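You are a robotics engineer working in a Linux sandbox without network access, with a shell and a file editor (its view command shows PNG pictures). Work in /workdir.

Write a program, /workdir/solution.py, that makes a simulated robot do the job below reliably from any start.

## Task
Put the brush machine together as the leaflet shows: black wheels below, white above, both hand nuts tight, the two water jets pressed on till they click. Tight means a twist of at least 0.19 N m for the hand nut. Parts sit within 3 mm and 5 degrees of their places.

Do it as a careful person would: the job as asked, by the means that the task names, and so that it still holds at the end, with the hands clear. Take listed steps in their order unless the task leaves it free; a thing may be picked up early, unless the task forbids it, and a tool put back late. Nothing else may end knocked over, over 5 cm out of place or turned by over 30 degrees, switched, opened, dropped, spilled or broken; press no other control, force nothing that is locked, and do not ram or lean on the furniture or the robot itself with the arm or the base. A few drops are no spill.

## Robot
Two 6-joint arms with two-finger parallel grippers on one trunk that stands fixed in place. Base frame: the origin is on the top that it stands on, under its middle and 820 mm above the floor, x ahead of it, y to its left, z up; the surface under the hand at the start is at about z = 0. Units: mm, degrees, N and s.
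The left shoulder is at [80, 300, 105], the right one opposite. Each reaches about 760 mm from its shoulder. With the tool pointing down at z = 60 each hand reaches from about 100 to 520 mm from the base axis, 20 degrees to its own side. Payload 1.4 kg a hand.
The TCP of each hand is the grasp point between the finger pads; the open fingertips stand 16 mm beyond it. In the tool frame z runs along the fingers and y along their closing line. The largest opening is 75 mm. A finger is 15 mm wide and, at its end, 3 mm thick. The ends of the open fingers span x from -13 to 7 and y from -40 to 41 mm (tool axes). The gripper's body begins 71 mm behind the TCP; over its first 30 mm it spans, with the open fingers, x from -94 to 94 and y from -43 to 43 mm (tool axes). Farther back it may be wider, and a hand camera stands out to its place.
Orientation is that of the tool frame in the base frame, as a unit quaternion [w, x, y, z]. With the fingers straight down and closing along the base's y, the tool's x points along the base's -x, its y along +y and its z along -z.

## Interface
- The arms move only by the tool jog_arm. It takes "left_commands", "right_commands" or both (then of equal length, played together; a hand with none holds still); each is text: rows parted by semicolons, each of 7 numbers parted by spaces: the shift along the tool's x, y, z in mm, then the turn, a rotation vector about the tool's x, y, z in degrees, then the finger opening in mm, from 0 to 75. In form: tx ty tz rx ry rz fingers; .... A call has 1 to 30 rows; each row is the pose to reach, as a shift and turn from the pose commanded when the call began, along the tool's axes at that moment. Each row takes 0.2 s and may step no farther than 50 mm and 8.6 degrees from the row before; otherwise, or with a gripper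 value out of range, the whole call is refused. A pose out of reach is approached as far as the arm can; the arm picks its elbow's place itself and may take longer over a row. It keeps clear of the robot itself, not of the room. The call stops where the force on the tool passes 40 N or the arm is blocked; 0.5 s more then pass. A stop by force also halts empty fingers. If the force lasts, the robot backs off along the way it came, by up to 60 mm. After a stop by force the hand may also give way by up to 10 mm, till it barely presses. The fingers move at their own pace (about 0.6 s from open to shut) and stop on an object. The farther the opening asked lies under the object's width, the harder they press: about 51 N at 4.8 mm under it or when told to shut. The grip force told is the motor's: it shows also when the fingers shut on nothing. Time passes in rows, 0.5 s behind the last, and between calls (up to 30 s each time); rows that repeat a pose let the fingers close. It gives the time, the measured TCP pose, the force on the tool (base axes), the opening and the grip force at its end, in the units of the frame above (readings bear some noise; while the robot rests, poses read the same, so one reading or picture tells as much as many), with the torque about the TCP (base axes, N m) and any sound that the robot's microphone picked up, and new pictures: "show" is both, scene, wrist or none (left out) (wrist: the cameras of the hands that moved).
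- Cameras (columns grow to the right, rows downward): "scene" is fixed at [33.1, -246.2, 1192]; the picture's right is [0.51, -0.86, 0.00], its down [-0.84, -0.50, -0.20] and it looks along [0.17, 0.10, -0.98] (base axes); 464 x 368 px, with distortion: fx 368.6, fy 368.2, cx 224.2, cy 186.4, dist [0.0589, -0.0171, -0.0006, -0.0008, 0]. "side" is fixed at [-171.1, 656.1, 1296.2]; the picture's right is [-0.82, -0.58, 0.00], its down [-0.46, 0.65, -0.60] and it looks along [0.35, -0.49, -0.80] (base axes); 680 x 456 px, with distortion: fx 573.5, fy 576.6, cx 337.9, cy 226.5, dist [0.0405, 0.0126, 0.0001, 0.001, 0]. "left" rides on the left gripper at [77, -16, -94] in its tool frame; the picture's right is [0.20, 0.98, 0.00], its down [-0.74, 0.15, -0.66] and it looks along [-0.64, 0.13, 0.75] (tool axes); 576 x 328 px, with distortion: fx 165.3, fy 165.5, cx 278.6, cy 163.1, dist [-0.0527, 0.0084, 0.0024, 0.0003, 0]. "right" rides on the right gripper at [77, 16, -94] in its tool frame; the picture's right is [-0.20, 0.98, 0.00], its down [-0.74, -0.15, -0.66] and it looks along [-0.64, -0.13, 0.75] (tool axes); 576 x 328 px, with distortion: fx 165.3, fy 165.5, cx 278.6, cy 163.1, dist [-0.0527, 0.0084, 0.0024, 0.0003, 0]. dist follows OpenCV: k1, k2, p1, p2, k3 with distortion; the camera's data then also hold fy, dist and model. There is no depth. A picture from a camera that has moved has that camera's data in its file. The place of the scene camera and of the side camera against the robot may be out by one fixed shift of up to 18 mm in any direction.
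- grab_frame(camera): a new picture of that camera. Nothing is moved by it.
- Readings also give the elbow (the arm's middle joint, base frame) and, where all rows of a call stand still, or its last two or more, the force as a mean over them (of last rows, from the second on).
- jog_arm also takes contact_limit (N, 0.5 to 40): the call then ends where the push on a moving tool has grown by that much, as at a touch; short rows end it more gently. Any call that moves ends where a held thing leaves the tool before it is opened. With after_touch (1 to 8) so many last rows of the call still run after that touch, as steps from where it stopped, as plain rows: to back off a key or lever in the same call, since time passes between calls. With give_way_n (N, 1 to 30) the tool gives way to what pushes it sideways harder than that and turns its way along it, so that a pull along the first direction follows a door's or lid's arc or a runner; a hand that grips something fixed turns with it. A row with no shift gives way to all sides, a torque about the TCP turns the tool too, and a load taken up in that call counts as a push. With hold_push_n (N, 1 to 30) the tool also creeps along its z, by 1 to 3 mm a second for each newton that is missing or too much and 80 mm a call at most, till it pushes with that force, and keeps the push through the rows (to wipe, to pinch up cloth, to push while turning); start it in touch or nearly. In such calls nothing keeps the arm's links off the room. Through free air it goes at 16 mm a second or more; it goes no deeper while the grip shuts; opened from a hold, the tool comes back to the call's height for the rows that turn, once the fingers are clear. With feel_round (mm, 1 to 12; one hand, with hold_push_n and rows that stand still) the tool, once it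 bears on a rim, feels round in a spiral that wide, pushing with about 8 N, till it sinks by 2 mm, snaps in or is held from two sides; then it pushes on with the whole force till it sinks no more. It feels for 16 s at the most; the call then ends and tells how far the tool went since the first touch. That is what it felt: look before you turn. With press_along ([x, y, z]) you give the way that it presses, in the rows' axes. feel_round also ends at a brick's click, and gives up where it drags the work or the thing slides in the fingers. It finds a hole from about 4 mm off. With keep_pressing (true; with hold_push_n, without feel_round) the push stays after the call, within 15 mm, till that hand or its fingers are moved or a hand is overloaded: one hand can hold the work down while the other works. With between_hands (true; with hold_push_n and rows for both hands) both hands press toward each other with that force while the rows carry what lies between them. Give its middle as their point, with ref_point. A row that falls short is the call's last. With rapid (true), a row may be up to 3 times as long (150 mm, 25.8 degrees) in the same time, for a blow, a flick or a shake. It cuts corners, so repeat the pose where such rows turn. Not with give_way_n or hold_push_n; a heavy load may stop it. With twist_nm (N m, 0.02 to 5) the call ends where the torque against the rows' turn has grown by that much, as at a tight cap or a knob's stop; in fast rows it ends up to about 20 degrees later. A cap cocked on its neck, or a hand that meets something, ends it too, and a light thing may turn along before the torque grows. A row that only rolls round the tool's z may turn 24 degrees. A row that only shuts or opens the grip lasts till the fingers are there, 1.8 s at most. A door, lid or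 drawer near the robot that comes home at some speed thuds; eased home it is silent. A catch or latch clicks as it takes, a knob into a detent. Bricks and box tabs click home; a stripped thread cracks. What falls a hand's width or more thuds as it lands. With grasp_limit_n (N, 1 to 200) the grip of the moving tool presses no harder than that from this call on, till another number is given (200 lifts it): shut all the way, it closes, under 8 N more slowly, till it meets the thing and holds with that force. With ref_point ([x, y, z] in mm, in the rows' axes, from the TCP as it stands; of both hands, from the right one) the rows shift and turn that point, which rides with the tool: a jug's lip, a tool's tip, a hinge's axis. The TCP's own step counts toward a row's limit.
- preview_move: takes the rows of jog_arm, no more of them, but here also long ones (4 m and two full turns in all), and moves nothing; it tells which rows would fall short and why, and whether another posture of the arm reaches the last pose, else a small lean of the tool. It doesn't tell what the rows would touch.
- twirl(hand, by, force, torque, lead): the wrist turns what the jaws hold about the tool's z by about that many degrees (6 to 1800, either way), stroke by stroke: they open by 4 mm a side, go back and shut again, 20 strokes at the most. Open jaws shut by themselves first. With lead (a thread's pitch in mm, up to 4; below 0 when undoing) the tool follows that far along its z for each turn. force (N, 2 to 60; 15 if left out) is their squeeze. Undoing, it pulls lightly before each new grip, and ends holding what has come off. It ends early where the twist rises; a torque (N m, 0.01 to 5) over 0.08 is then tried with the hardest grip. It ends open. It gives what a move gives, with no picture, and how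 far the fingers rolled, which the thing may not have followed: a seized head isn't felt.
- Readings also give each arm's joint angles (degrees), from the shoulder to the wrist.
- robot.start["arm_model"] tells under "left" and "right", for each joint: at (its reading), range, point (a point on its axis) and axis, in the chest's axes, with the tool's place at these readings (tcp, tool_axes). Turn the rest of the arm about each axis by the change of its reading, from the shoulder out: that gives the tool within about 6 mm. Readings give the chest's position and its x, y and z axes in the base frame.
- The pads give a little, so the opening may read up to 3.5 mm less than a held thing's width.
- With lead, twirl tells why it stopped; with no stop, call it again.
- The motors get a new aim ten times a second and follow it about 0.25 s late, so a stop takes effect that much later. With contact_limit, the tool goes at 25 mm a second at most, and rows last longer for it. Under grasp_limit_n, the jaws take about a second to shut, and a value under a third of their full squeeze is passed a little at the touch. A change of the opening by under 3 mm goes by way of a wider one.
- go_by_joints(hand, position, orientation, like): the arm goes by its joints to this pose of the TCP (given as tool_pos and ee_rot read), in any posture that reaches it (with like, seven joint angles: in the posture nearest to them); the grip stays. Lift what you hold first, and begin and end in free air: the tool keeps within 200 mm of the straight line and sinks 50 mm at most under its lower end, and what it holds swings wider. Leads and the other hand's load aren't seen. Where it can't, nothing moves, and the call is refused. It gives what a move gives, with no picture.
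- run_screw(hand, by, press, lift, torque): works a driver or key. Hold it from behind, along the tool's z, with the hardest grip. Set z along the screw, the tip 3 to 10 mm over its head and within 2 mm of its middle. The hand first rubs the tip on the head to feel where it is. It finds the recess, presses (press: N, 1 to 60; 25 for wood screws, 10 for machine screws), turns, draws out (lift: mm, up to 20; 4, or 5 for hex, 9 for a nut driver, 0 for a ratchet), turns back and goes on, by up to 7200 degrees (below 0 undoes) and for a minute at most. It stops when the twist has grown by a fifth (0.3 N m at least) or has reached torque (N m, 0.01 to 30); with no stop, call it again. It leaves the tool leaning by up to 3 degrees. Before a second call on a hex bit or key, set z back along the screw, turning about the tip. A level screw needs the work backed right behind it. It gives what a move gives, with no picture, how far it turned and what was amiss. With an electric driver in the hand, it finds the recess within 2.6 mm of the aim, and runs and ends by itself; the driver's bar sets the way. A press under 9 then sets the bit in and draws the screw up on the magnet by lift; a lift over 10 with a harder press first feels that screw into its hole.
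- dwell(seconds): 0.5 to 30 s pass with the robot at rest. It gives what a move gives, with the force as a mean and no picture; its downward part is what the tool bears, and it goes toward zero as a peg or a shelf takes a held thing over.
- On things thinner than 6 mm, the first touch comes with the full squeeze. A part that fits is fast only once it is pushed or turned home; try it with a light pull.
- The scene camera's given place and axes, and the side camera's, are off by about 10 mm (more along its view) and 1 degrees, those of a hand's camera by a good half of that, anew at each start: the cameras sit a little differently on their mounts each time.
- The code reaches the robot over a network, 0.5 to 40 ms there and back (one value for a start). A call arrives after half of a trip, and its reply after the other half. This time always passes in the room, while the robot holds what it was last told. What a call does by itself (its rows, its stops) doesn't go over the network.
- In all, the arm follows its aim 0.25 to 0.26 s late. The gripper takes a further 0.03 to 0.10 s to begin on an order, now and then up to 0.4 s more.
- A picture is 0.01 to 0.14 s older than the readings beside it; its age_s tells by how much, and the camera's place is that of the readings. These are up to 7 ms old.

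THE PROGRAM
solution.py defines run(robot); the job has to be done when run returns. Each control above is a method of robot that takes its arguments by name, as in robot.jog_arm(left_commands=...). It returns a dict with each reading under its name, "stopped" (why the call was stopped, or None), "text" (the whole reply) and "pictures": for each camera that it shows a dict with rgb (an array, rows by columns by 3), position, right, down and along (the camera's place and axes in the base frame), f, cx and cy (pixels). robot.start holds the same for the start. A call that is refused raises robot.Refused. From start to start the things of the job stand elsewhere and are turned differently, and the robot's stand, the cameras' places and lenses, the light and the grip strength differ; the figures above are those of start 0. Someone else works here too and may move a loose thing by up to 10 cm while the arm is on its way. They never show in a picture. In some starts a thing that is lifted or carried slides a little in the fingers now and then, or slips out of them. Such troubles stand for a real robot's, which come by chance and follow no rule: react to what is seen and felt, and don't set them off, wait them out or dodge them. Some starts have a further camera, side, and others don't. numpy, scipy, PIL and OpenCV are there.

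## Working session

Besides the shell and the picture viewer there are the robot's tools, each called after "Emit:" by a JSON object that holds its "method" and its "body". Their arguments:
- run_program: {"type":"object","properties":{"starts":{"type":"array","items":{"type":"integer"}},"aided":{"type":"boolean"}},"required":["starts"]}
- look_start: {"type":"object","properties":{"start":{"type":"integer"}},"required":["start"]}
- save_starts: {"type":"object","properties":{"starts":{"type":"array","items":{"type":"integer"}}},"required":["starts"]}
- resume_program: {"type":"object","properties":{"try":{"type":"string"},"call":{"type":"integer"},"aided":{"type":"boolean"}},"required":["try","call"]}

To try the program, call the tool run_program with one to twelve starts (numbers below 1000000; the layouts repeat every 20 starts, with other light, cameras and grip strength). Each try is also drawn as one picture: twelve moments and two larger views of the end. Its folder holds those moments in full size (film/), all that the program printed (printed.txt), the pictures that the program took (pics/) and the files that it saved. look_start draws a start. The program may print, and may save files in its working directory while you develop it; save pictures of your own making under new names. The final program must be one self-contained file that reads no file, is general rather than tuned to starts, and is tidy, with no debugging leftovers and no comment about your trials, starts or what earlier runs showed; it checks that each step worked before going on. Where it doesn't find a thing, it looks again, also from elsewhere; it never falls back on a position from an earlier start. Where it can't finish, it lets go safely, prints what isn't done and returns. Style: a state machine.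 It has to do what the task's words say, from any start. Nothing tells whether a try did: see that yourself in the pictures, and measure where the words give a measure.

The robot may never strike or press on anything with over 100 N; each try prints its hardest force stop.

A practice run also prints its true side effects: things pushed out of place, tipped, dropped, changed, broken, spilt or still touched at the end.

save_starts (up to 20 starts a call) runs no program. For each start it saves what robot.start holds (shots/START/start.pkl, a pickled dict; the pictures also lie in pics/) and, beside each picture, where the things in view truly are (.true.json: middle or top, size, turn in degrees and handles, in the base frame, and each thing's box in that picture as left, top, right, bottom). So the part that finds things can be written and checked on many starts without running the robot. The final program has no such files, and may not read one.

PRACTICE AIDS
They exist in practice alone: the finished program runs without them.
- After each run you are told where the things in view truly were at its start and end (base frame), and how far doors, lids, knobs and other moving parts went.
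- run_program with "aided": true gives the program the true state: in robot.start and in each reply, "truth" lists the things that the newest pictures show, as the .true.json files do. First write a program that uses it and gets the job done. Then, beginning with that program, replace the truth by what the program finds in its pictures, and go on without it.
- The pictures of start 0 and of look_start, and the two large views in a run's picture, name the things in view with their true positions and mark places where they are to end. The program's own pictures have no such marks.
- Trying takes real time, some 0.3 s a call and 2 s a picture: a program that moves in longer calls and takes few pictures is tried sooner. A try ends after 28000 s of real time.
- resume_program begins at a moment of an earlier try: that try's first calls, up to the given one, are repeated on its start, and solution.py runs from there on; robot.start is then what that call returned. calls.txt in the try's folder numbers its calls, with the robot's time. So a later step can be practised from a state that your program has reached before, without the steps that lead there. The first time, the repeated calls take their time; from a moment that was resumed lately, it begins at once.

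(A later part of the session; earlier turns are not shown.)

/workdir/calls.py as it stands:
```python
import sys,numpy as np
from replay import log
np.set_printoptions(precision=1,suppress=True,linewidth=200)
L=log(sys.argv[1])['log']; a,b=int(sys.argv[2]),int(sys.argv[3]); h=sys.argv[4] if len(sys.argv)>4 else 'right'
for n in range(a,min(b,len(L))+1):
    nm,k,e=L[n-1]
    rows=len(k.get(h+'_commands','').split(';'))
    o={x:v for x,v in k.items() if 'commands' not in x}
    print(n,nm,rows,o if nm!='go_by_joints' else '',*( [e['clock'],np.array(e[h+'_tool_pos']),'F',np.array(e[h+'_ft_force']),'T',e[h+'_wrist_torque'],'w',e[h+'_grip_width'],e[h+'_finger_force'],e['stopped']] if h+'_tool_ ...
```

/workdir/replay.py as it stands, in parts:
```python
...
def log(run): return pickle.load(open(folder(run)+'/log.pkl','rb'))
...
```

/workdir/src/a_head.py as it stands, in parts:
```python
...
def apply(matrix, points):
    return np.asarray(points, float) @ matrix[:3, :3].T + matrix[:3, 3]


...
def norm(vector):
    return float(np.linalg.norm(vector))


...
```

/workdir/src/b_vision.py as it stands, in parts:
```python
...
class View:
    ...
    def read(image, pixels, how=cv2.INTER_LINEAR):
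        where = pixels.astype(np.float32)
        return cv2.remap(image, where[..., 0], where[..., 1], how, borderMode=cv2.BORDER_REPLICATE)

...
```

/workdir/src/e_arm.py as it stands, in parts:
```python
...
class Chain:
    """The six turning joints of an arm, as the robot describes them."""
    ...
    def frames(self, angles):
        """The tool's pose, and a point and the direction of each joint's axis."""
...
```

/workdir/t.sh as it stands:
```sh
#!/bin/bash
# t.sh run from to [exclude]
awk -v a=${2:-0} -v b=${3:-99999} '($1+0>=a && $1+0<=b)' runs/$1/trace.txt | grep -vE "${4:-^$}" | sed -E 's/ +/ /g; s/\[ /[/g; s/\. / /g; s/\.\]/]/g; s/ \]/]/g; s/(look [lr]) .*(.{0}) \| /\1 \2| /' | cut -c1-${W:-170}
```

```bash
cd /workdir && cat > sc.py <<'E'
from replay import log
import glob,os,numpy as np
exec(''.join(open('/workdir/src/'+f).read() for f in ('a_head.py','b_vision.py','c_shapes.py','d_belief.py','e_arm.py')))
np.set_printoptions(precision=0,suppress=True,linewidth=200)
def seg(p,a,b): t=np.clip((p-a)@(b-a)/((b-a)@(b-a)),0,1); return norm(p-a-t*(b-a))
ok=[];bad=[]
for r in sorted(glob.glob('runs/00[78]*')):
    L=log(os.path.basename(r)); ch={h:Chain(L['start'],h) for h in('left','right')}
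    for n,(nm,k,e) in enumerate(L['log'],1):
        for h in ch:
            if h+'_commands' in k and h+'_tool_pos' in e:
                q=np.array(e[h+'_joint angles'])[ch[h].turning]; T,P,_=ch[h].frames(q); c=apply(T,(77,16 if h=='right' else -16,-94))
                row=(round(norm(c[:2]-P[0,:2])),round(c[2]),round(seg(c,P[1],P[2])),r[5:],n,h,q,[v for kk,v in e.items() if 'out of reach' in kk])
                (bad if row[-1] else ok).append(row)
for b in bad: print(*b[:-1],b[-1][0][:90])
print()
for b in sorted(ok,key=lambda r:r[0])[:14]: print(*b[:-1])
E
python3 sc.py
```

```text
90 130 75 008_start1 212 right [-30. -38. 140.  45.  87. -15.] row 22 (row 22: the arm would meet the robot's body; short by 11.0 mm and 2.0 degrees)
91 130 75 008_start1 214 right [-30. -38. 140.  44.  87. -15.] row 1 (row 1: the arm would meet the robot's body; short by 36.0 mm and 4.0 degrees)
90 130 75 008_start1 215 right [-30. -38. 140.  44.  87. -15.] row 1 (row 1: the arm would meet the robot's body; short by 31.0 mm and 4.0 degrees)
90 130 75 008_start1 217 right [-30. -38. 140.  44.  87. -15.] row 1 (row 1: the arm would meet the robot's body; short by 36.0 mm and 5.0 degrees)
30 245 98 008_start1 220 right [ 28. -49. 113.  86. 109.  20.] row 3 (row 3: joint 4 at its end (1 is at the shoulder); short by 32.0 mm and 3.0 degrees)
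34 245 99 008_start1 221 right [ 29. -49. 113.  87. 110.  23.] row 1 (row 1: joint 4 at its end (1 is at the shoulder); short by 27.0 mm and 3.0 degrees)
86 135 73 008_start2 278 right [-32. -34. 138.  48.  85.  -6.] row 15 (row 15: the arm would meet the robot's body; short by 4.0 mm and 1.0 degrees)
88 135 75 008_start2 279 right [-32. -34. 138.  47.  85.  -6.] row 1 (row 1: the arm would meet the robot's body; short by 38.0 mm and 4.0 degrees)
88 135 75 008_start2 280 right [-32. -34. 138.  47.  84.  -6.] row 1 (row 1: the arm would meet the robot's body; short by 33.0 mm and 3.0 degrees)
88 135 75 008_start2 282 right [-32. -34. 138.  47.  84.  -6.] row 1 (row 1: the arm would meet the robot's body; short by 36.0 mm and 4.0 degrees)
88 134 74 008_start2 284 right [-32. -34. 138.  47.  84.  -6.] row 1 (row 1: the arm would meet the robot's body; short by 34.0 mm and 3.0 degrees)
88 134 74 008_start2 285 right [-32. -34. 138.  47.  84.  -6.] row 1 (row 1: the arm would meet the robot's body; short by 36.0 mm and 1.0 degrees)
93 128 77 008_start3 206 right [-36. -36. 140.  43.  83.  -4.] row 22 (row 22: the arm would meet the robot's body; short by 3.0 mm and 1.0 degrees)
94 127 78 008_start3 208 right [-36. -36. 141.  43.  83.  -4.] row 1 (row 1: the arm would meet the robot's body; short by 37.0 mm and 4.0 degrees)
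94 127 78 008_start3 209 right [-36. -36. 141.  43.  83.  -4.] row 1 (row 1: the arm would meet the robot's body; short by 29.0 mm and 3.0 degrees)
94 127 78 008_start3 211 right [-36. -36. 141.  43.  83.  -4.] row 1 (row 1: the arm would meet the robot's body; short by 36.0 mm and 3.0 degrees)
94 128 78 008_start3 213 right [-36. -36. 141.  43.  83.  -4.] row 1 (row 1: the arm would meet the robot's body; short by 31.0 mm and 3.0 degrees)
94 128 78 008_start3 214 right [-36. -36. 141.  43.  83.  -4.] row 1 (row 1: the arm would meet the robot's body; short by 38.0 mm and 0.0 degrees)
91 131 76 008_start8 207 right [-32. -37. 140.  44.  84.  -7.] row 22 (row 22: the arm would meet the robot's body; short by 13.0 mm and 3.0 degrees)
92 131 77 008_start8 209 right [-33. -37. 140.  44.  83.  -7.] row 1 (row 1: the arm would meet the robot's body; short by 37.0 mm and 5.0 degrees)
92 131 77 008_start8 210 right [-33. -37. 140.  44.  83.  -7.] row 1 (row 1: the arm would meet the robot's body; short by 36.0 mm and 5.0 degrees)
92 131 77 008_start8 212 right [-32. -38. 140.  44.  83.  -7.] row 1 (row 1: the arm would meet the robot's body; short by 38.0 mm and 4.0 degrees)
51 261 121 008_start8 215 right [ 29. -49. 110.  85. 102.  25.] row 3 (row 3: joint 4 at its end (1 is at the shoulder); short by 16.0 mm and 2.0 degrees)
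53 260 123 008_start8 216 right [ 31. -49. 110.  87. 105.  30.] row 1 (row 1: joint 4 at its end (1 is at the shoulder); short by 40.0 mm and 6.0 degrees)
185 197 184 008_start9 149 right [ 13. -16. 113.  48.  94.   3.] row 1 (row 1: the arm can't take that pose from this posture; short by 0.0 mm and 4.0 degr

29 205 81 008_start1 219 right [-11. -48. 125.  69.  92.  -6.]
33 246 99 008_start1 225 right [ 29. -49. 113.  87. 110.  23.]
33 246 99 008_start1 227 right [ 29. -49. 113.  87. 110.  23.]
34 246 100 008_start1 223 right [ 29. -49. 113.  87. 110.  23.]
40 207 87 008_start8 214 right [-15. -47. 125.  68.  86.  -1.]
53 260 123 008_start8 218 right [ 31. -49. 110.  87. 105.  30.]
53 260 123 008_start8 220 right [ 31. -49. 110.  87. 105.  30.]
53 260 123 008_start8 222 right [ 31. -49. 110.  87. 105.  30.]
54 216 82 008_start4 197 left [-19. -28. 122.  76.  90.  -3.]
55 216 82 008_start4 191 left [ 18. -28. 122.  75.  88.  -4.]
55 216 82 008_start4 256 left [ 17. -28. 122.  75.  88.  -3.]
55 215 81 008_start4 262 left [-19. -28. 122.  75.  90.  -2.]
64 215 89 008_start4 168 right [-18. -28. 121.  74.  91.   4.]
64 216 90 008_start4 220 right [ 19. -28. 121.  74.  90.   4.]
```

```bash
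cd /workdir && python3 calls.py 008_start9 416 428 right "hand nut" | sed -E "s/\('hand nut', \[267[^)]*\)//; s/stopped in row/row/; s/the commanded.*\(/(/" | cut -c1-220; python3 calls.py 008_start3 385 397 right "hand nut" | sed -E "s/\('hand nut', \[267[^)]*\)//; s/stopped in row/row/; s/the commanded.*\(/(/" | cut -c1-220; python3 calls.py 008_start9 147 150 | cut -c1-150; python3 calls.py 008_start9 1 5 | cut -c1-150
```

```text
416 jog_arm 20 {'twist_nm': 1.6} 910.1 [ 354.2 -235.3  222.2] F [-0.1 -5.5 -0.2] T [0.24, 0.24, 0.41] w 34.1 50.1 None  ('hand nut', [354.0, -241.0, 205.0], 16.0, 0)
417 jog_arm 2 {} 911.1 [ 354.6 -235.7  223.1] F [4.7 0.9 4.2] T [0.17, 0.26, 0.13] w 34.1 50.4 None  ('hand nut', [354.0, -241.0, 205.0], 15.0, 0)
418 jog_arm 2 {} 912.2 [ 355.4 -235.3  223.3] F [3.9 1.6 4.5] T [0.03, 0.09, 0.05] w 54.9 0.1 None  ('hand nut', [354.0, -241.0, 205.0], 16.0, 0)
419 jog_arm 19 {} 916.6 [ 352.4 -245.7  216.7] F [-4.1  2.1 -5.2] T [-0.08, -0.01, -0.08] w 54.9 0.1 None  ('hand nut', [354.0, -241.0, 205.0], 16.0, 0)
420 grab_frame 1 {'camera': 'right'}  ('hand nut', [354.0, -241.0, 205.0], 16.0, 0)
421 jog_arm 2 {} 918.0 [ 353.7 -245.9  216.7] F [-5.1  2.  -0.1] T [-0.11, -0.09, 0.17] w 34.8 50.2 None  ('hand nut', [354.0, -241.0, 205.0], 15.0, 0)
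422 jog_arm 20 {'twist_nm': 1.6} 921.9 [ 377.5 -234.2  232.6] F [3.6 2.  4.6] T [-0.03, 0.01, -0.07] w 0.0 34.9 row 15 (right hand): the held thing left the tool; ('hand nut', [354.0, -241.0, 205.0], 18.0, 0)
423 jog_arm 3 {} 923.0 [ 374.6 -233.2  234.2] F [10.4  2.3  3.9] T [-0.07, -0.07, -0.01] w 0.0 35.0 None  ('hand nut', [354.0, -241.0, 205.0], 18.0, 0)
424 jog_arm 2 {} 924.4 [ 372.7 -223.4  237.2] F [5.7 3.1 2.9] T [0.0, -0.03, 0.14] w 55.1 0.1 None  ('hand nut', [354.0, -241.0, 205.0], 18.0, 0)
425 grab_frame 1 {'camera': 'right'}  ('hand nut', [354.0, -241.0, 205.0], 18.0, 0)
426 jog_arm 7 {} 926.5 [ 369.6 -221.   262.2] F [-3.4  0.4 -5.1] T [0.04, -0.07, -0.14] w 55.5 0.1 None  ('hand nut', [354.0, -241.0, 205.0], 18.0, 0)
427 jog_arm 4 {} 927.9 [ 337.1 -219.4  270. ] F [1.6 0.2 4.2] T [0.05, -0.06, 0.03] w 55.5 0.1 None  ('hand nut', [354.0, -241.0, 205.0], 18.0, 0)
428 grab_frame 1 {'camera': 'right'}  ('hand nut', [354.0, -241.0, 205.0], 18.0, 0)
385 jog_arm 18 {'twist_nm': 1.0} 772.8 [356.  -95.4 213.6] F [-2.5 -4.5 -0.6] T [-0.04, 0.04, 0.11] w 34.1 50.7 None ('hand nut', [354.0, -91.0, 205.0], 107.0, 0) 
386 jog_arm 2 {} 773.8 [357.4 -97.  213.9] F [3.2 5.1 5.3] T [-0.13, 0.07, -0.11] w 34.1 51.6 None ('hand nut', [354.0, -91.0, 205.0], 107.0, 0) 
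387 jog_arm 2 {} 774.9 [359.3 -95.3 213.3] F [2.7 4.2 3.8] T [-0.04, 0.02, -0.08] w 55.2 0.1 None ('hand nut', [354.0, -91.0, 205.0], 107.0, 0) 
388 jog_arm 17 {} 778.8 [ 349.3 -100.5  212.7] F [-6.1 -0.6 -5.1] T [-0.03, -0.06, -0.11] w 55.2 0.1 None ('hand nut', [354.0, -91.0, 205.0], 107.0, 0) 
389 grab_frame 1 {'camera': 'right'} ('hand nut', [354.0, -91.0, 205.0], 107.0, 0) 
390 jog_arm 2 {} 780.6 [ 351.  -101.   212.6] F [-5.8 -0.8 -0.1] T [-0.04, -0.24, -0.06] w 38.4 51.3 None ('hand nut', [354.0, -91.0, 205.0], 107.0, 0) 
391 jog_arm 18 {'twist_nm': 1.0} 784.4 [355.4 -96.4 212.1] F [2.9 4.2 5.2] T [0.08, 0.14, -0.25] w 38.8 51.1 row 15 (right hand): the torque grew by the amount asked; ('hand nut', [354.0, -91.0, 205.0], 25.0, 0) 
392 jog_arm 3 {} 785.6 [355.6 -96.7 211.7] F [3.1 5.7 6. ] T [-0.35, 0.14, -0.35] w 38.6 51.0 None ('hand nut', [354.0, -91.0, 205.0], 25.0, 0) 
393 jog_arm 2 {} 786.7 [354.9 -93.4 211.4] F [2.4 2.4 3.3] T [-0.04, 0.04, -0.07] w 54.6 0.1 None ('hand nut', [354.0, -91.0, 205.0], 25.0, 0) 
394 grab_frame 1 {'camera': 'right'} ('hand nut', [354.0, -91.0, 205.0], 25.0, 0) 
395 jog_arm 6 {} 788.7 [351.9 -92.2 239.1] F [-3.7 -3.6 -5.4] T [0.04, -0.08, -0.08] w 54.6 0.0 None ('hand nut', [354.0, -91.0, 205.0], 25.0, 0) 
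396 jog_arm 4 {} 790.0 [322.6 -96.1 246.4] F [3.5 2.2 4.4] T [0.05, -0.02, 0.1] w 54.6 0.0 None ('hand nut', [354.0, -91.0, 205.0], 25.0, 0) 
397 grab_frame 1 {'camera': 'right'} ('hand nut', [354.0, -91.0, 205.0], 25.0, 0) 
147 grab_frame 1 {'camera': 'right'}
148 jog_arm 25 {} 312.2 [ 353.3 -239.   163.5] F [-0.6 -0.7  4.9] T [-0.05, 0.05, 0.04] w 24.6 50.1 None
149 jog_arm 2 {} 314.0 [ 353.9 -240.   164.2] F [ 0.1 -0.8 -0.1] T [-0.04, -0.02, 0.03] w 43.7 0.0 None
150 jog_arm 5 {} 315.6 [ 352.5 -241.8  179.7] F [-0.8  1.4 -3.4] T [0.04, -0.08, -0.08] w 43.7 0.1 None
1 jog_arm 4 {} 1.4 [ 169.3 -532.5  145.8] F [ 1.3  0.5 -3.4] T [-0.09, 0.06, -0.06] w 75.0 0.1 None
2 jog_arm 11 {} 4.1 [ 339.2 -420.5  227.2] F [-0.7 -1.8 -1.7] T [0.06, 0.05, 0.05] w 75.0 0.0 None
3 go_by_joints 1  4.9 [ 339.1 -420.8  226.7] F [ 0.   0.1 -0.4] T [-0.01, -0.04, 0.02] w 75.0 0.0 None
4 jog_arm 10 {} 7.4 [ 488.1 -419.6  331.8] F [-5.9  1.4 -5.8] T [-0.03, 0.13, -0.01] w 75.0 0.0 None
5 jog_arm 2 {} 8.4 [ 488.2 -419.5  332. ] F [-5.7  2.  -5.9] T [-0.02, 0.11, -0.01] w 75.0 0.2 None
```

```bash
cd /workdir && ./t.sh 008_start9 205 262 "settle|find"
```

```text
207 456 look r | cladis[-11.6 -5.6 -0.9] macbas[-7.2 -5.7 -0.4] y-1.3
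210 459 look r | macbas[-7.1 -5.7 -0.4] y-1.3
214 473 fingers 0 F[-0.4 0.3 1.7] w0.1
214 473 TROUBLE pick: the fingers did not close on the clamp disc
214 473 > recover
215 475 fingers 62 F[-0.9 1.2 0.5] w61.7
217 478 > choose
217 478 plan cladis right direct True at [319.4 -382.6 11.7] head 0 pitch 32 q [-19 -15 142 19 82 -18]
217 478 > pick
221 490 look r | cladis[5.4 -3.6 -0.8] macbas[-7.1 -5.7 -0.4] y-1.3
221 490 TROUBLE pick: the clamp disc is not where it was
221 490 > recover
222 491 fingers 62 F[-2.5 -0.1 -0.7] w61.7
224 494 > choose
224 494 plan cladis right direct True at [317.5 -462.7 11.8] head -15 pitch 32 q [-34 -7 136 18 82 -17]
224 494 > pick
228 506 look r | cladis[-13.6 -6.1 -0.7] macbas[-7.1 -5.7 -0.4] y-1.3
231 509 look r | macbas[-7.1 -5.7 -0.4] y-1.3
235 523 fingers 0 F[-1.1 1.2 0.5] w42.5
236 523 look r | cladis[-13.2 -7.1 -0.7] macbas[-7.1 -5.7 -0.4] y-1.3
237 525 > bring
239 531 look r | cladis[-8.2 -6 0.1] t3.5/3 macbas[-7.1 -5.7 -0.4] y-1.3
242 540 look r | cladis[-7.9 -6.5 -0.4] t2.9/2 macbas[-7.1 -5.7 -0.4] y-1.3
245 549 look r | cladis[-7.5 -6.8 -0.8] t2.9/2 macbas[-7.1 -5.7 -0.4] y-1.3
248 558 look r | cladis[-8 -6 -0.8] t2.9/2 macbas[-7.1 -5.7 -0.4] y-1.3
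251 566 look r | cladis[-8.7 -6.1 -0.6] t2.8/2 macbas[-7.1 -5.7 -0.4] y-1.3
251 566 > lower
252 567 !! stopped in row 2 (right hand): the held thing left the tool; the commanded pose is now the measured one {'heard': 'thud'}
252 567 TROUBLE lower: the right arm was stopped: stopped in row 2 (right hand): the held thing left the tool; the commanded pose is now the measured one
252 567 > recover
253 569 fingers 62 F[-1.4 -2.2 -2.5] w62.3
254 570 fingers 62 F[-1 -0.2 -0.6] w62.3
256 573 > choose
256 573 > search
259 576 look r | macbas[-7.1 -5.7 -0.4] y-1.3
259 576 look r | macbas[-7.1 -5.7 -0.4] y-1.3
259 576 > choose
259 576 plan cladis right direct True at [301.4 -384.9 12.9] head 0 pitch 32 q [-22 -19 145 22 80 -20]
259 576 > pick
262 586 look r | cladis[-12.5 -6.4 -0.8] macbas[-7 -5.6 -0.4] y-1.3
```

```bash
cd /workdir && ls -la && wc -l src/*.py && cat src/a_head.py src/c_shapes.py
```

```text
total 336
drwxr-xr-x  9 agent agent  4096 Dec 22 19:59 .
drwxr-xr-x 22 root  root   4096 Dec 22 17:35 ..
-rw-r--r--  1 agent agent  1987 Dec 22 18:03 armerr.py
-rw-r--r--  1 agent agent  2050 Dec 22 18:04 armerr2.py
-rw-r--r--  1 agent agent  2062 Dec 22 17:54 ba0.py
-rw-r--r--  1 agent agent  2302 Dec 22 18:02 ba_dims.py
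-rw-r--r--  1 agent agent   633 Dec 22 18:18 bin.py
-rwxr-xr-x  1 agent agent   195 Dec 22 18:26 build.sh
-rw-r--r--  1 agent agent   746 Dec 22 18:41 calls.py
-rw-r--r--  1 agent agent  1417 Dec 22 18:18 colours.py
-rw-r--r--  1 agent agent  2289 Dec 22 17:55 dev.py
-rw-r--r--  1 agent agent  5393 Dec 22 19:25 devlayer.py
-rw-r--r--  1 agent agent   119 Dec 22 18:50 dim1.py
-rw-r--r--  1 agent agent  1688 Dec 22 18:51 dim2.py
-rw-r--r--  1 agent agent   645 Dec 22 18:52 dim3.py
-rw-r--r--  1 agent agent   644 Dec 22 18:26 e5.py
-rw-r--r--  1 agent agent  3353 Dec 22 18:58 e6.py
-rw-r--r--  1 agent agent  1278 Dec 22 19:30 e7.py
-rw-r--r--  1 agent agent   284 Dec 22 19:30 e8.py
-rw-r--r--  1 agent agent   432 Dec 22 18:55 ed.py
-rw-r--r--  1 agent agent  2002 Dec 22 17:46 exp1.py
-rw-r--r--  1 agent agent   753 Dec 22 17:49 exp2.py
-rw-r--r--  1 agent agent  1940 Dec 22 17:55 exp3.py
-rw-r--r--  1 agent agent  1654 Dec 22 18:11 exp4.py
-rw-r--r--  1 agent agent  3245 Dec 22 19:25 fake.py
-rw-r--r--  1 agent agent  3049 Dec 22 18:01 fit_fingers.py
-rw-r--r--  1 agent agent   593 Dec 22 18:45 fr1.py
-rw-r--r--  1 agent agent   615 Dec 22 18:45 fr2.py
-rw-r--r--  1 agent agent   616 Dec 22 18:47 fr3.py
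-rw-r--r--  1 agent agent   546 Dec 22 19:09 fr4.py
-rw-r--r--  1 agent agent   393 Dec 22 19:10 fr5.py
-rw-r--r--  1 agent agent   506 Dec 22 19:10 fr6.py
-rw-r--r--  1 agent agent    41 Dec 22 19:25 full.py
-rw-r--r--  1 agent agent   762 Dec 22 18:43 g1.py
-rw-r--r--  1 agent agent  1207 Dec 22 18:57 g2.py
-rw-r--r--  1 agent agent  1523 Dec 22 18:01 init_cams.py
-rw-r--r--  1 agent agent  1706 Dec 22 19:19 jr.py
-rw-r--r--  1 agent agent  1814 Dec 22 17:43 kin.py
-rw-r--r--  1 agent agent  4759 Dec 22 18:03 models.py
-rw-r--r--  1 agent agent  2269 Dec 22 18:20 off.py
-rw-r--r--  1 agent agent  1174 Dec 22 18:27 offl.py
drwxr-xr-x  4 agent agent  4096 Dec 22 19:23 old
drwxr-xr-x  2 agent agent  4096 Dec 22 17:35 pics
-rw-r--r--  1 agent agent  1399 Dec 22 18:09 reach.py
-rw-r--r--  1 agent agent   894 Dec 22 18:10 reach2.py
-rw-r--r--  1 agent agent  3393 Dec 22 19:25 replay.py
drwxr-xr-x 32 agent agent  4096 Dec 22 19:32 runs
-rw-r--r--  1 agent agent  1025 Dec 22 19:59 sc.py
drwxr-xr-x 20 agent agent  4096 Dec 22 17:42 shots
-rw-r--r--  1 agent agent   473 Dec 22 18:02 show_cams.py
-rw-r--r--  1 agent agent 91366 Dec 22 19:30 solution.py
drwxr-xr-x  2 agent agent  4096 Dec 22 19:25 src
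drwxr-xr-x  3 agent agent  4096 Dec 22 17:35 start0
-rw-r--r--  1 agent agent   791 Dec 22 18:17 stiff.py
-rwxr-xr-x  1 agent agent   260 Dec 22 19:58 t.sh
-rw-r--r--  1 agent agent   648 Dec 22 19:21 t1.py
-rw-r--r--  1 agent agent  1338 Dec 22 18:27 t_vis.py
drwxr-xr-x  2 agent agent  4096 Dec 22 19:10 tmp
-rw-r--r--  1 agent agent  2124 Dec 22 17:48 tools.py
-rwxr-xr-x  1 agent agent   266 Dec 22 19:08 tr.sh
  116 src/a_head.py
  335 src/b_vision.py
  137 src/c_shapes.py
   81 src/d_belief.py
  242 src/e_arm.py
  264 src/f_world.py
  125 src/g_plan.py
  209 src/h_hand.py
  260 src/i_job.py
 1769 total
import itertools
from collections import namedtuple
from enum import Enum, auto
from functools import cached_property

import cv2
import numpy as np
from scipy.linalg import block_diag
from scipy.spatial import ConvexHull
from scipy.spatial.transform import Rotation

# ---------------------------------------------------------------------------
# Poses (4 x 4 matrices; mm and degrees)
# ---------------------------------------------------------------------------


def pose(shift=(0, 0, 0), turn=(0, 0, 0)):
    """The pose with this origin, turned by this rotation vector."""
    matrix = np.eye(4)
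    matrix[:3, :3] = cv2.Rodrigues(np.radians(np.array(turn, float)))[0]
    matrix[:3, 3] = shift
    return matrix


def inverse(matrix):
    result = np.eye(4)
    result[:3, :3] = matrix[:3, :3].T
    result[:3, 3] = -matrix[:3, :3].T @ matrix[:3, 3]
    return result


def apply(matrix, points):
    return np.asarray(points, float) @ matrix[:3, :3].T + matrix[:3, 3]


def from_axes(origin, axes):
    matrix = pose(origin)
    matrix[:3, :3] = Rotation.from_matrix(np.array(axes, float).T).as_matrix()
    return matrix


def turn_of(matrix):
    return np.degrees(cv2.Rodrigues(np.ascontiguousarray(matrix[:3, :3]))[0][:, 0])


def yaw_of(matrix):
    return np.degrees(np.arctan2(matrix[1, 0] - matrix[0, 1], matrix[0, 0] + matrix[1, 1]))


def tilt_of(matrix):
    return np.degrees(np.arccos(np.clip(matrix[2, 2], -1, 1)))


def upright(position=(0, 0, 0), yaw=0.0):
    return pose(position, (0, 0, yaw))


def leaning(position, yaw, pitch):
    """A tool pose that closes level, its fingers swung from straight down toward the yaw by the pitch."""
    return upright(position, yaw) @ pose(turn=(0, 180 - pitch, 0))


def heading(tool):
    """The yaw of a tool pose, as leaning counts it."""
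    return yaw_of(tool @ pose(turn=(0, 180, 0)))


def nudged(matrix, step):
    """The pose shifted by step[:3] and turned about its origin by step[3:], in the outer axes."""
    result = pose(turn=step[3:6]) @ matrix
    result[:3, 3] = matrix[:3, 3] + step[:3]
    return result


def shifted(matrix, x=0.0, y=0.0, z=0.0):
    return pose((x, y, z)) @ matrix


def gap(target, source):
    """The step that nudges source onto target."""
    return np.concatenate([target[:3, 3] - source[:3, 3], turn_of(target @ inverse(source))])


def lever(offset):
    """Turns a small step about one point into the same step about a point at this offset from it."""
    x, y, z = np.radians(offset)
    matrix = np.eye(6)
    matrix[:3, 3:] = ((0, z, -y), (-z, 0, x), (y, -x, 0))
    return matrix


def step_axes(matrix):
    """Turns a step given in the pose's own axes into the outer axes."""
    return np.kron(np.eye(2), matrix[:3, :3])


def norm(vector):
    return float(np.linalg.norm(vector))


def wrap(angle, period=360.0):
    return (angle + period / 2) % period - period / 2


def spread(*sigmas):
    return np.diag(np.square(np.array(sigmas, float)))


def grid(*axes):
    return np.stack(np.meshgrid(*axes, indexing="ij"), -1).reshape(-1, len(axes)).astype(float)


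def span(half, step):
    return np.arange(-int(half / step), int(half / step) + 1) * float(step)


# ---------------------------------------------------------------------------
# The machine, its parts and the hand. A part's origin is the middle of its underside, the
# machine's the middle of its deck; the machine's x points from its front to its back.
# ---------------------------------------------------------------------------

TABLE, BOARD = 0.0, 12.0
DECK_HEIGHT = 70.0
SHAFT_Y, COLLAR_TOP, THREAD_FOOT, SHAFT_TOP = 75.0, 18.0, 106.0, 131.0
NIPPLE_X, NIPPLE_Y, NIPPLE_FOOT, NIPPLE_TOP = -76.0, 32.0, 8.0, 20.5
POST_X, POST_TOP = 74.0, 50.0
FENCE_TOP = 12.5


def ring(radius, z, x=0.0, y=0.0, sides=32):
    angles = np.arange(sides) * 2 * np.pi / sides
    return np.c_[x + radius * np.cos(angles), y + radius * np.sin(angles), np.full(sides, float(z))]


def lathe(*profile, **where):
    """Points of a body of revolution through the (radius, z) pairs."""
    return np.vstack([ring(radius, z, **where) for radius, z in profile])


def both(size, points=2):
    return np.linspace(-size, size, points)


def line(points, contrast, weight=1.0):
    """An outline that hides nothing."""
    return Body(points, contrast, weight, solid=False)


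def machine_shape():
    bodies = [Body(grid(both(79.8, 8), both(132.7, 12), (-60.2, -7)), "teal", rounding=7)]
    for side in (1, -1):
        shaft, nipple = {"y": side * SHAFT_Y}, {"x": NIPPLE_X, "y": side * NIPPLE_Y}
        bodies += [
            Body(lathe((11.9, 0), (11.9, COLLAR_TOP - 1), (10.9, COLLAR_TOP), **shaft), "any", 0.5),
            Body(lathe((5.8, COLLAR_TOP), (5.8, THREAD_FOOT), **shaft), "any", 0.5),
            Body(lathe((4.4, THREAD_FOOT), (4.4, SHAFT_TOP - 1), (3.4, SHAFT_TOP), **shaft), "any"),
            Body(lathe((8.5, 0), (8.5, NIPPLE_FOOT), sides=6, **nipple), "orange", 1.5),
            Body(lathe((3.6, NIPPLE_FOOT), (3.6, NIPPLE_TOP - 0.8), (2.8, NIPPLE_TOP), **nipple), "orange", 1.5),
            Body(grid(POST_X + both(7.7), (side * 107.3, side * 124.5), (0, POST_TOP)), "any"),
        ]
    return bodies


def pan_shape():
    bodies = [line(grid(both(54.7), both(121.4, 13), (0, 17)), "any"),
              line(grid(both(52.3), both(119, 13), (17,)), "dark", 0.7),
              line(grid(both(43.3), both(25), (FENCE_TOP,)), "light", 0.7),
              Body(grid(both(54), both(121), (0, 2)))]
    for side in (1, -1):
        bodies += [line(ring(11.5, 2.3, y=side * SHAFT_Y), "any", 1.5),
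                   Body(grid((side * 52.7, side * 54.7), both(121.4), (0, 17))),
                   Body(grid(both(54.7), (side * 119.4, side * 121.4), (0, 17)))]
    return bodies


def wheel_shape(contrast):
    return [Body(lathe((37.9, 1.7), (37.9, 22.8)), contrast, 0.7), Body(lathe((18, 22.8), (18, 33.9))),
            line(ring(18, 34), "light"), line(ring(6.3, 34), "dark", 2)]


def nut_shape():
    bodies = [Body(lathe((17, 8.6), (17, 22.4), sides=12), "blue", 1.5)]
    for x, y, _ in ring(1, 0, sides=6):
        lobe = lathe((6.5, 8.6), (6.5, 22.4), x=13 * x, y=13 * y, sides=16)
        root = lathe((10, 8.6), (10, 22.4), x=4 * x, y=4 * y, sides=16)
        bodies.append(Body(np.vstack([lobe, root]), "blue", 1.5))
    return bodies + [Body(lathe((9, 0), (9, 8.6), sides=12))]


def finger_shape(side):
    """A finger in tool axes, with its pad in the plane y = 0."""
    tip = [(3.6, 0, 15.2), (3.6, 2.3, 15.2), (1.1, 0, 16), (1.1, 1.8, 16), (-8.6, 0, 15.8), (-8.6, 1.8, 15.8)]
    kink = [(3.6, 0.9, -10.4), (3.6, 6.6, -10.4), (-29.3, 0, -10.4), (-19.6, 4, -10.4)]
    root = [(3.6, 4.5, -50), (3.6, 23.1, -50), (-60, 0, -49.2), (-60, 8, -49.2)]
    carriage = [(4, 4, -72), (4, 24, -72), (-80, 0, -72), (-80, 24, -72)]
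    return [Body(np.multiply(points, (1, side, 1)), contrast, weight)
            for points, contrast, weight in ((tip + kink, "dark", 2), (kink + root, "dark", 1), (root + carriage, None, 1))]


FINGERS = {side: finger_shape(side) for side in (1, -1)}
PALM = [Body(grid((-90, 5), both(45), (-100, -65))), Body(lathe((35, -100), (35, -200), x=-44, sides=12))]
HEEL, TOE = np.array([6.0, 0, 16]), np.array([-11.0, 0, 16])     # the fingertip's corners; the heel is on the camera's side


class Kind:
    """What a sort of thing looks like, and how it is held.

    colour: hues and tolerances as in View.tint, to be found at the probes.
    symmetry: the turn after which it looks the same, 0 if it is round.
    width, grip_level, pitches: the fingers close across its y, their tips this far above its underside.
    """

    def __init__(self, name, shape, colour, probes, symmetry=0, count=2, width=0, grip_level=0,
                 pitches=(32, 38, 44), weight=0.4):
        self.name, self.shape, self.colour, self.probes = name, shape, colour, probes
        self.symmetry, self.count = symmetry, count
        self.width, self.grip_level, self.pitches, self.weight = width, grip_level, pitches, weight
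        self.solids = [body for body in shape if body.solid]
        self.points = np.vstack([body.filling(14) for body in self.solids])
        self.height = self.points[:, 2].max()
        self.reach = np.linalg.norm(self.points[:, :2], axis=1).max()
        self.surroundings = ring(1, self.points[:, 2].min(), sides=8) * np.r_[1.5 * self.points[:, :2].max(0) + 10, 1]


WHEEL_PROBES = np.vstack([ring(13, 34, sides=5), ring(29, 23, sides=8)])
MACHINE = Kind("machine base", machine_shape(), ((-0.17, 0.01, 0.45), (0.1, 0.07, 0.3)),
               grid(both(65, 3), both(120, 4), (0,)), symmetry=180, count=1)
PAN = Kind("splash pan", pan_shape(), ((0.01, 0.03, 0.45), (0.04, 0.04, 0.2)),
           grid(both(38, 3), (-105, -45, 45, 105), (2,)), symmetry=180, count=1, width=51, grip_level=3, weight=3)
SOLE = Kind("sole brush", [Body(grid(both(37.5), both(20.3), (1.5, 18.5)), "yellow", rounding=1.5),
                           Body(grid(both(36.7), both(18.7), (20, 36)), "red", 0.5)],
            ((0.37, 0.05, 0.36), (0.16, 0.07, 0.22)), grid(both(28, 4), both(11), (36,)),
            symmetry=180, count=1, width=44, grip_level=6, pitches=(25, 32, 38))
JET = Kind("water jet", [Body(lathe((8.3, 0), (8.7, 18.7), (3.9, 30)), "orange", 1.5)],
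           ((0.28, 0.22, 0.52), (0.12, 0.1, 0.28)), grid((0,), (0,), (6, 11, 16, 21)),
           width=18, grip_level=3, pitches=(22, 28, 34))
BLACK_WHEEL = Kind("black wheel", wheel_shape("dark"), ((0, 0.01, 0.22), (0.06, 0.06, 0.12)), WHEEL_PROBES,
                   width=36, grip_level=24, weight=0.6)
WHITE_WHEEL = Kind("white wheel", wheel_shape("any"), ((0.01, 0.015, 0.85), (0.035, 0.035, 0.25)), WHEEL_PROBES,
                   width=36, grip_level=24, weight=0.6)
SPACER = Kind("spacer ring", [Body(lathe((12.9, 0.7), (12.9, 13.3)), "red", 1.5, 0.7), line(ring(7.8, 14), "dark", 0.5)],
              ((0.39, 0.06, 0.52), (0.17, 0.07, 0.28)), ring(11, 14, sides=8), width=28, grip_level=2)
DISC = Kind("clamp disc", [Body(lathe((23, 0), (23, 9))), line(ring(23, 9), "any"), line(ring(7.4, 9), "any", 0.5)],
            ((0.005, 0.01, 0.68), (0.025, 0.025, 0.28)), ring(15, 9, sides=8), width=46, grip_level=1)
NUT = Kind("hand nut", nut_shape(), ((-0.15, -0.21, 0.53), (0.09, 0.1, 0.28)), ring(11, 22, sides=8),
           symmetry=60, width=35, grip_level=4, pitches=(36, 40, 44))
GUARD = Kind("splash guard", [Body(grid(both(1.5), both(120, 13), (103.4, 115)), "dark"),
                              Body(grid(both(1.5), both(120, 13), (0, 103.4)), "blue")],
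             ((-0.08, -0.03, 0.58), (0.055, 0.05, 0.25)), grid((0,), both(100, 6), (45, 85)),
             symmetry=180, count=1, width=6, grip_level=101, pitches=(-37,), weight=1)
PARTS = (PAN, SOLE, JET, BLACK_WHEEL, SPACER, WHITE_WHEEL, DISC, NUT, GUARD)
```

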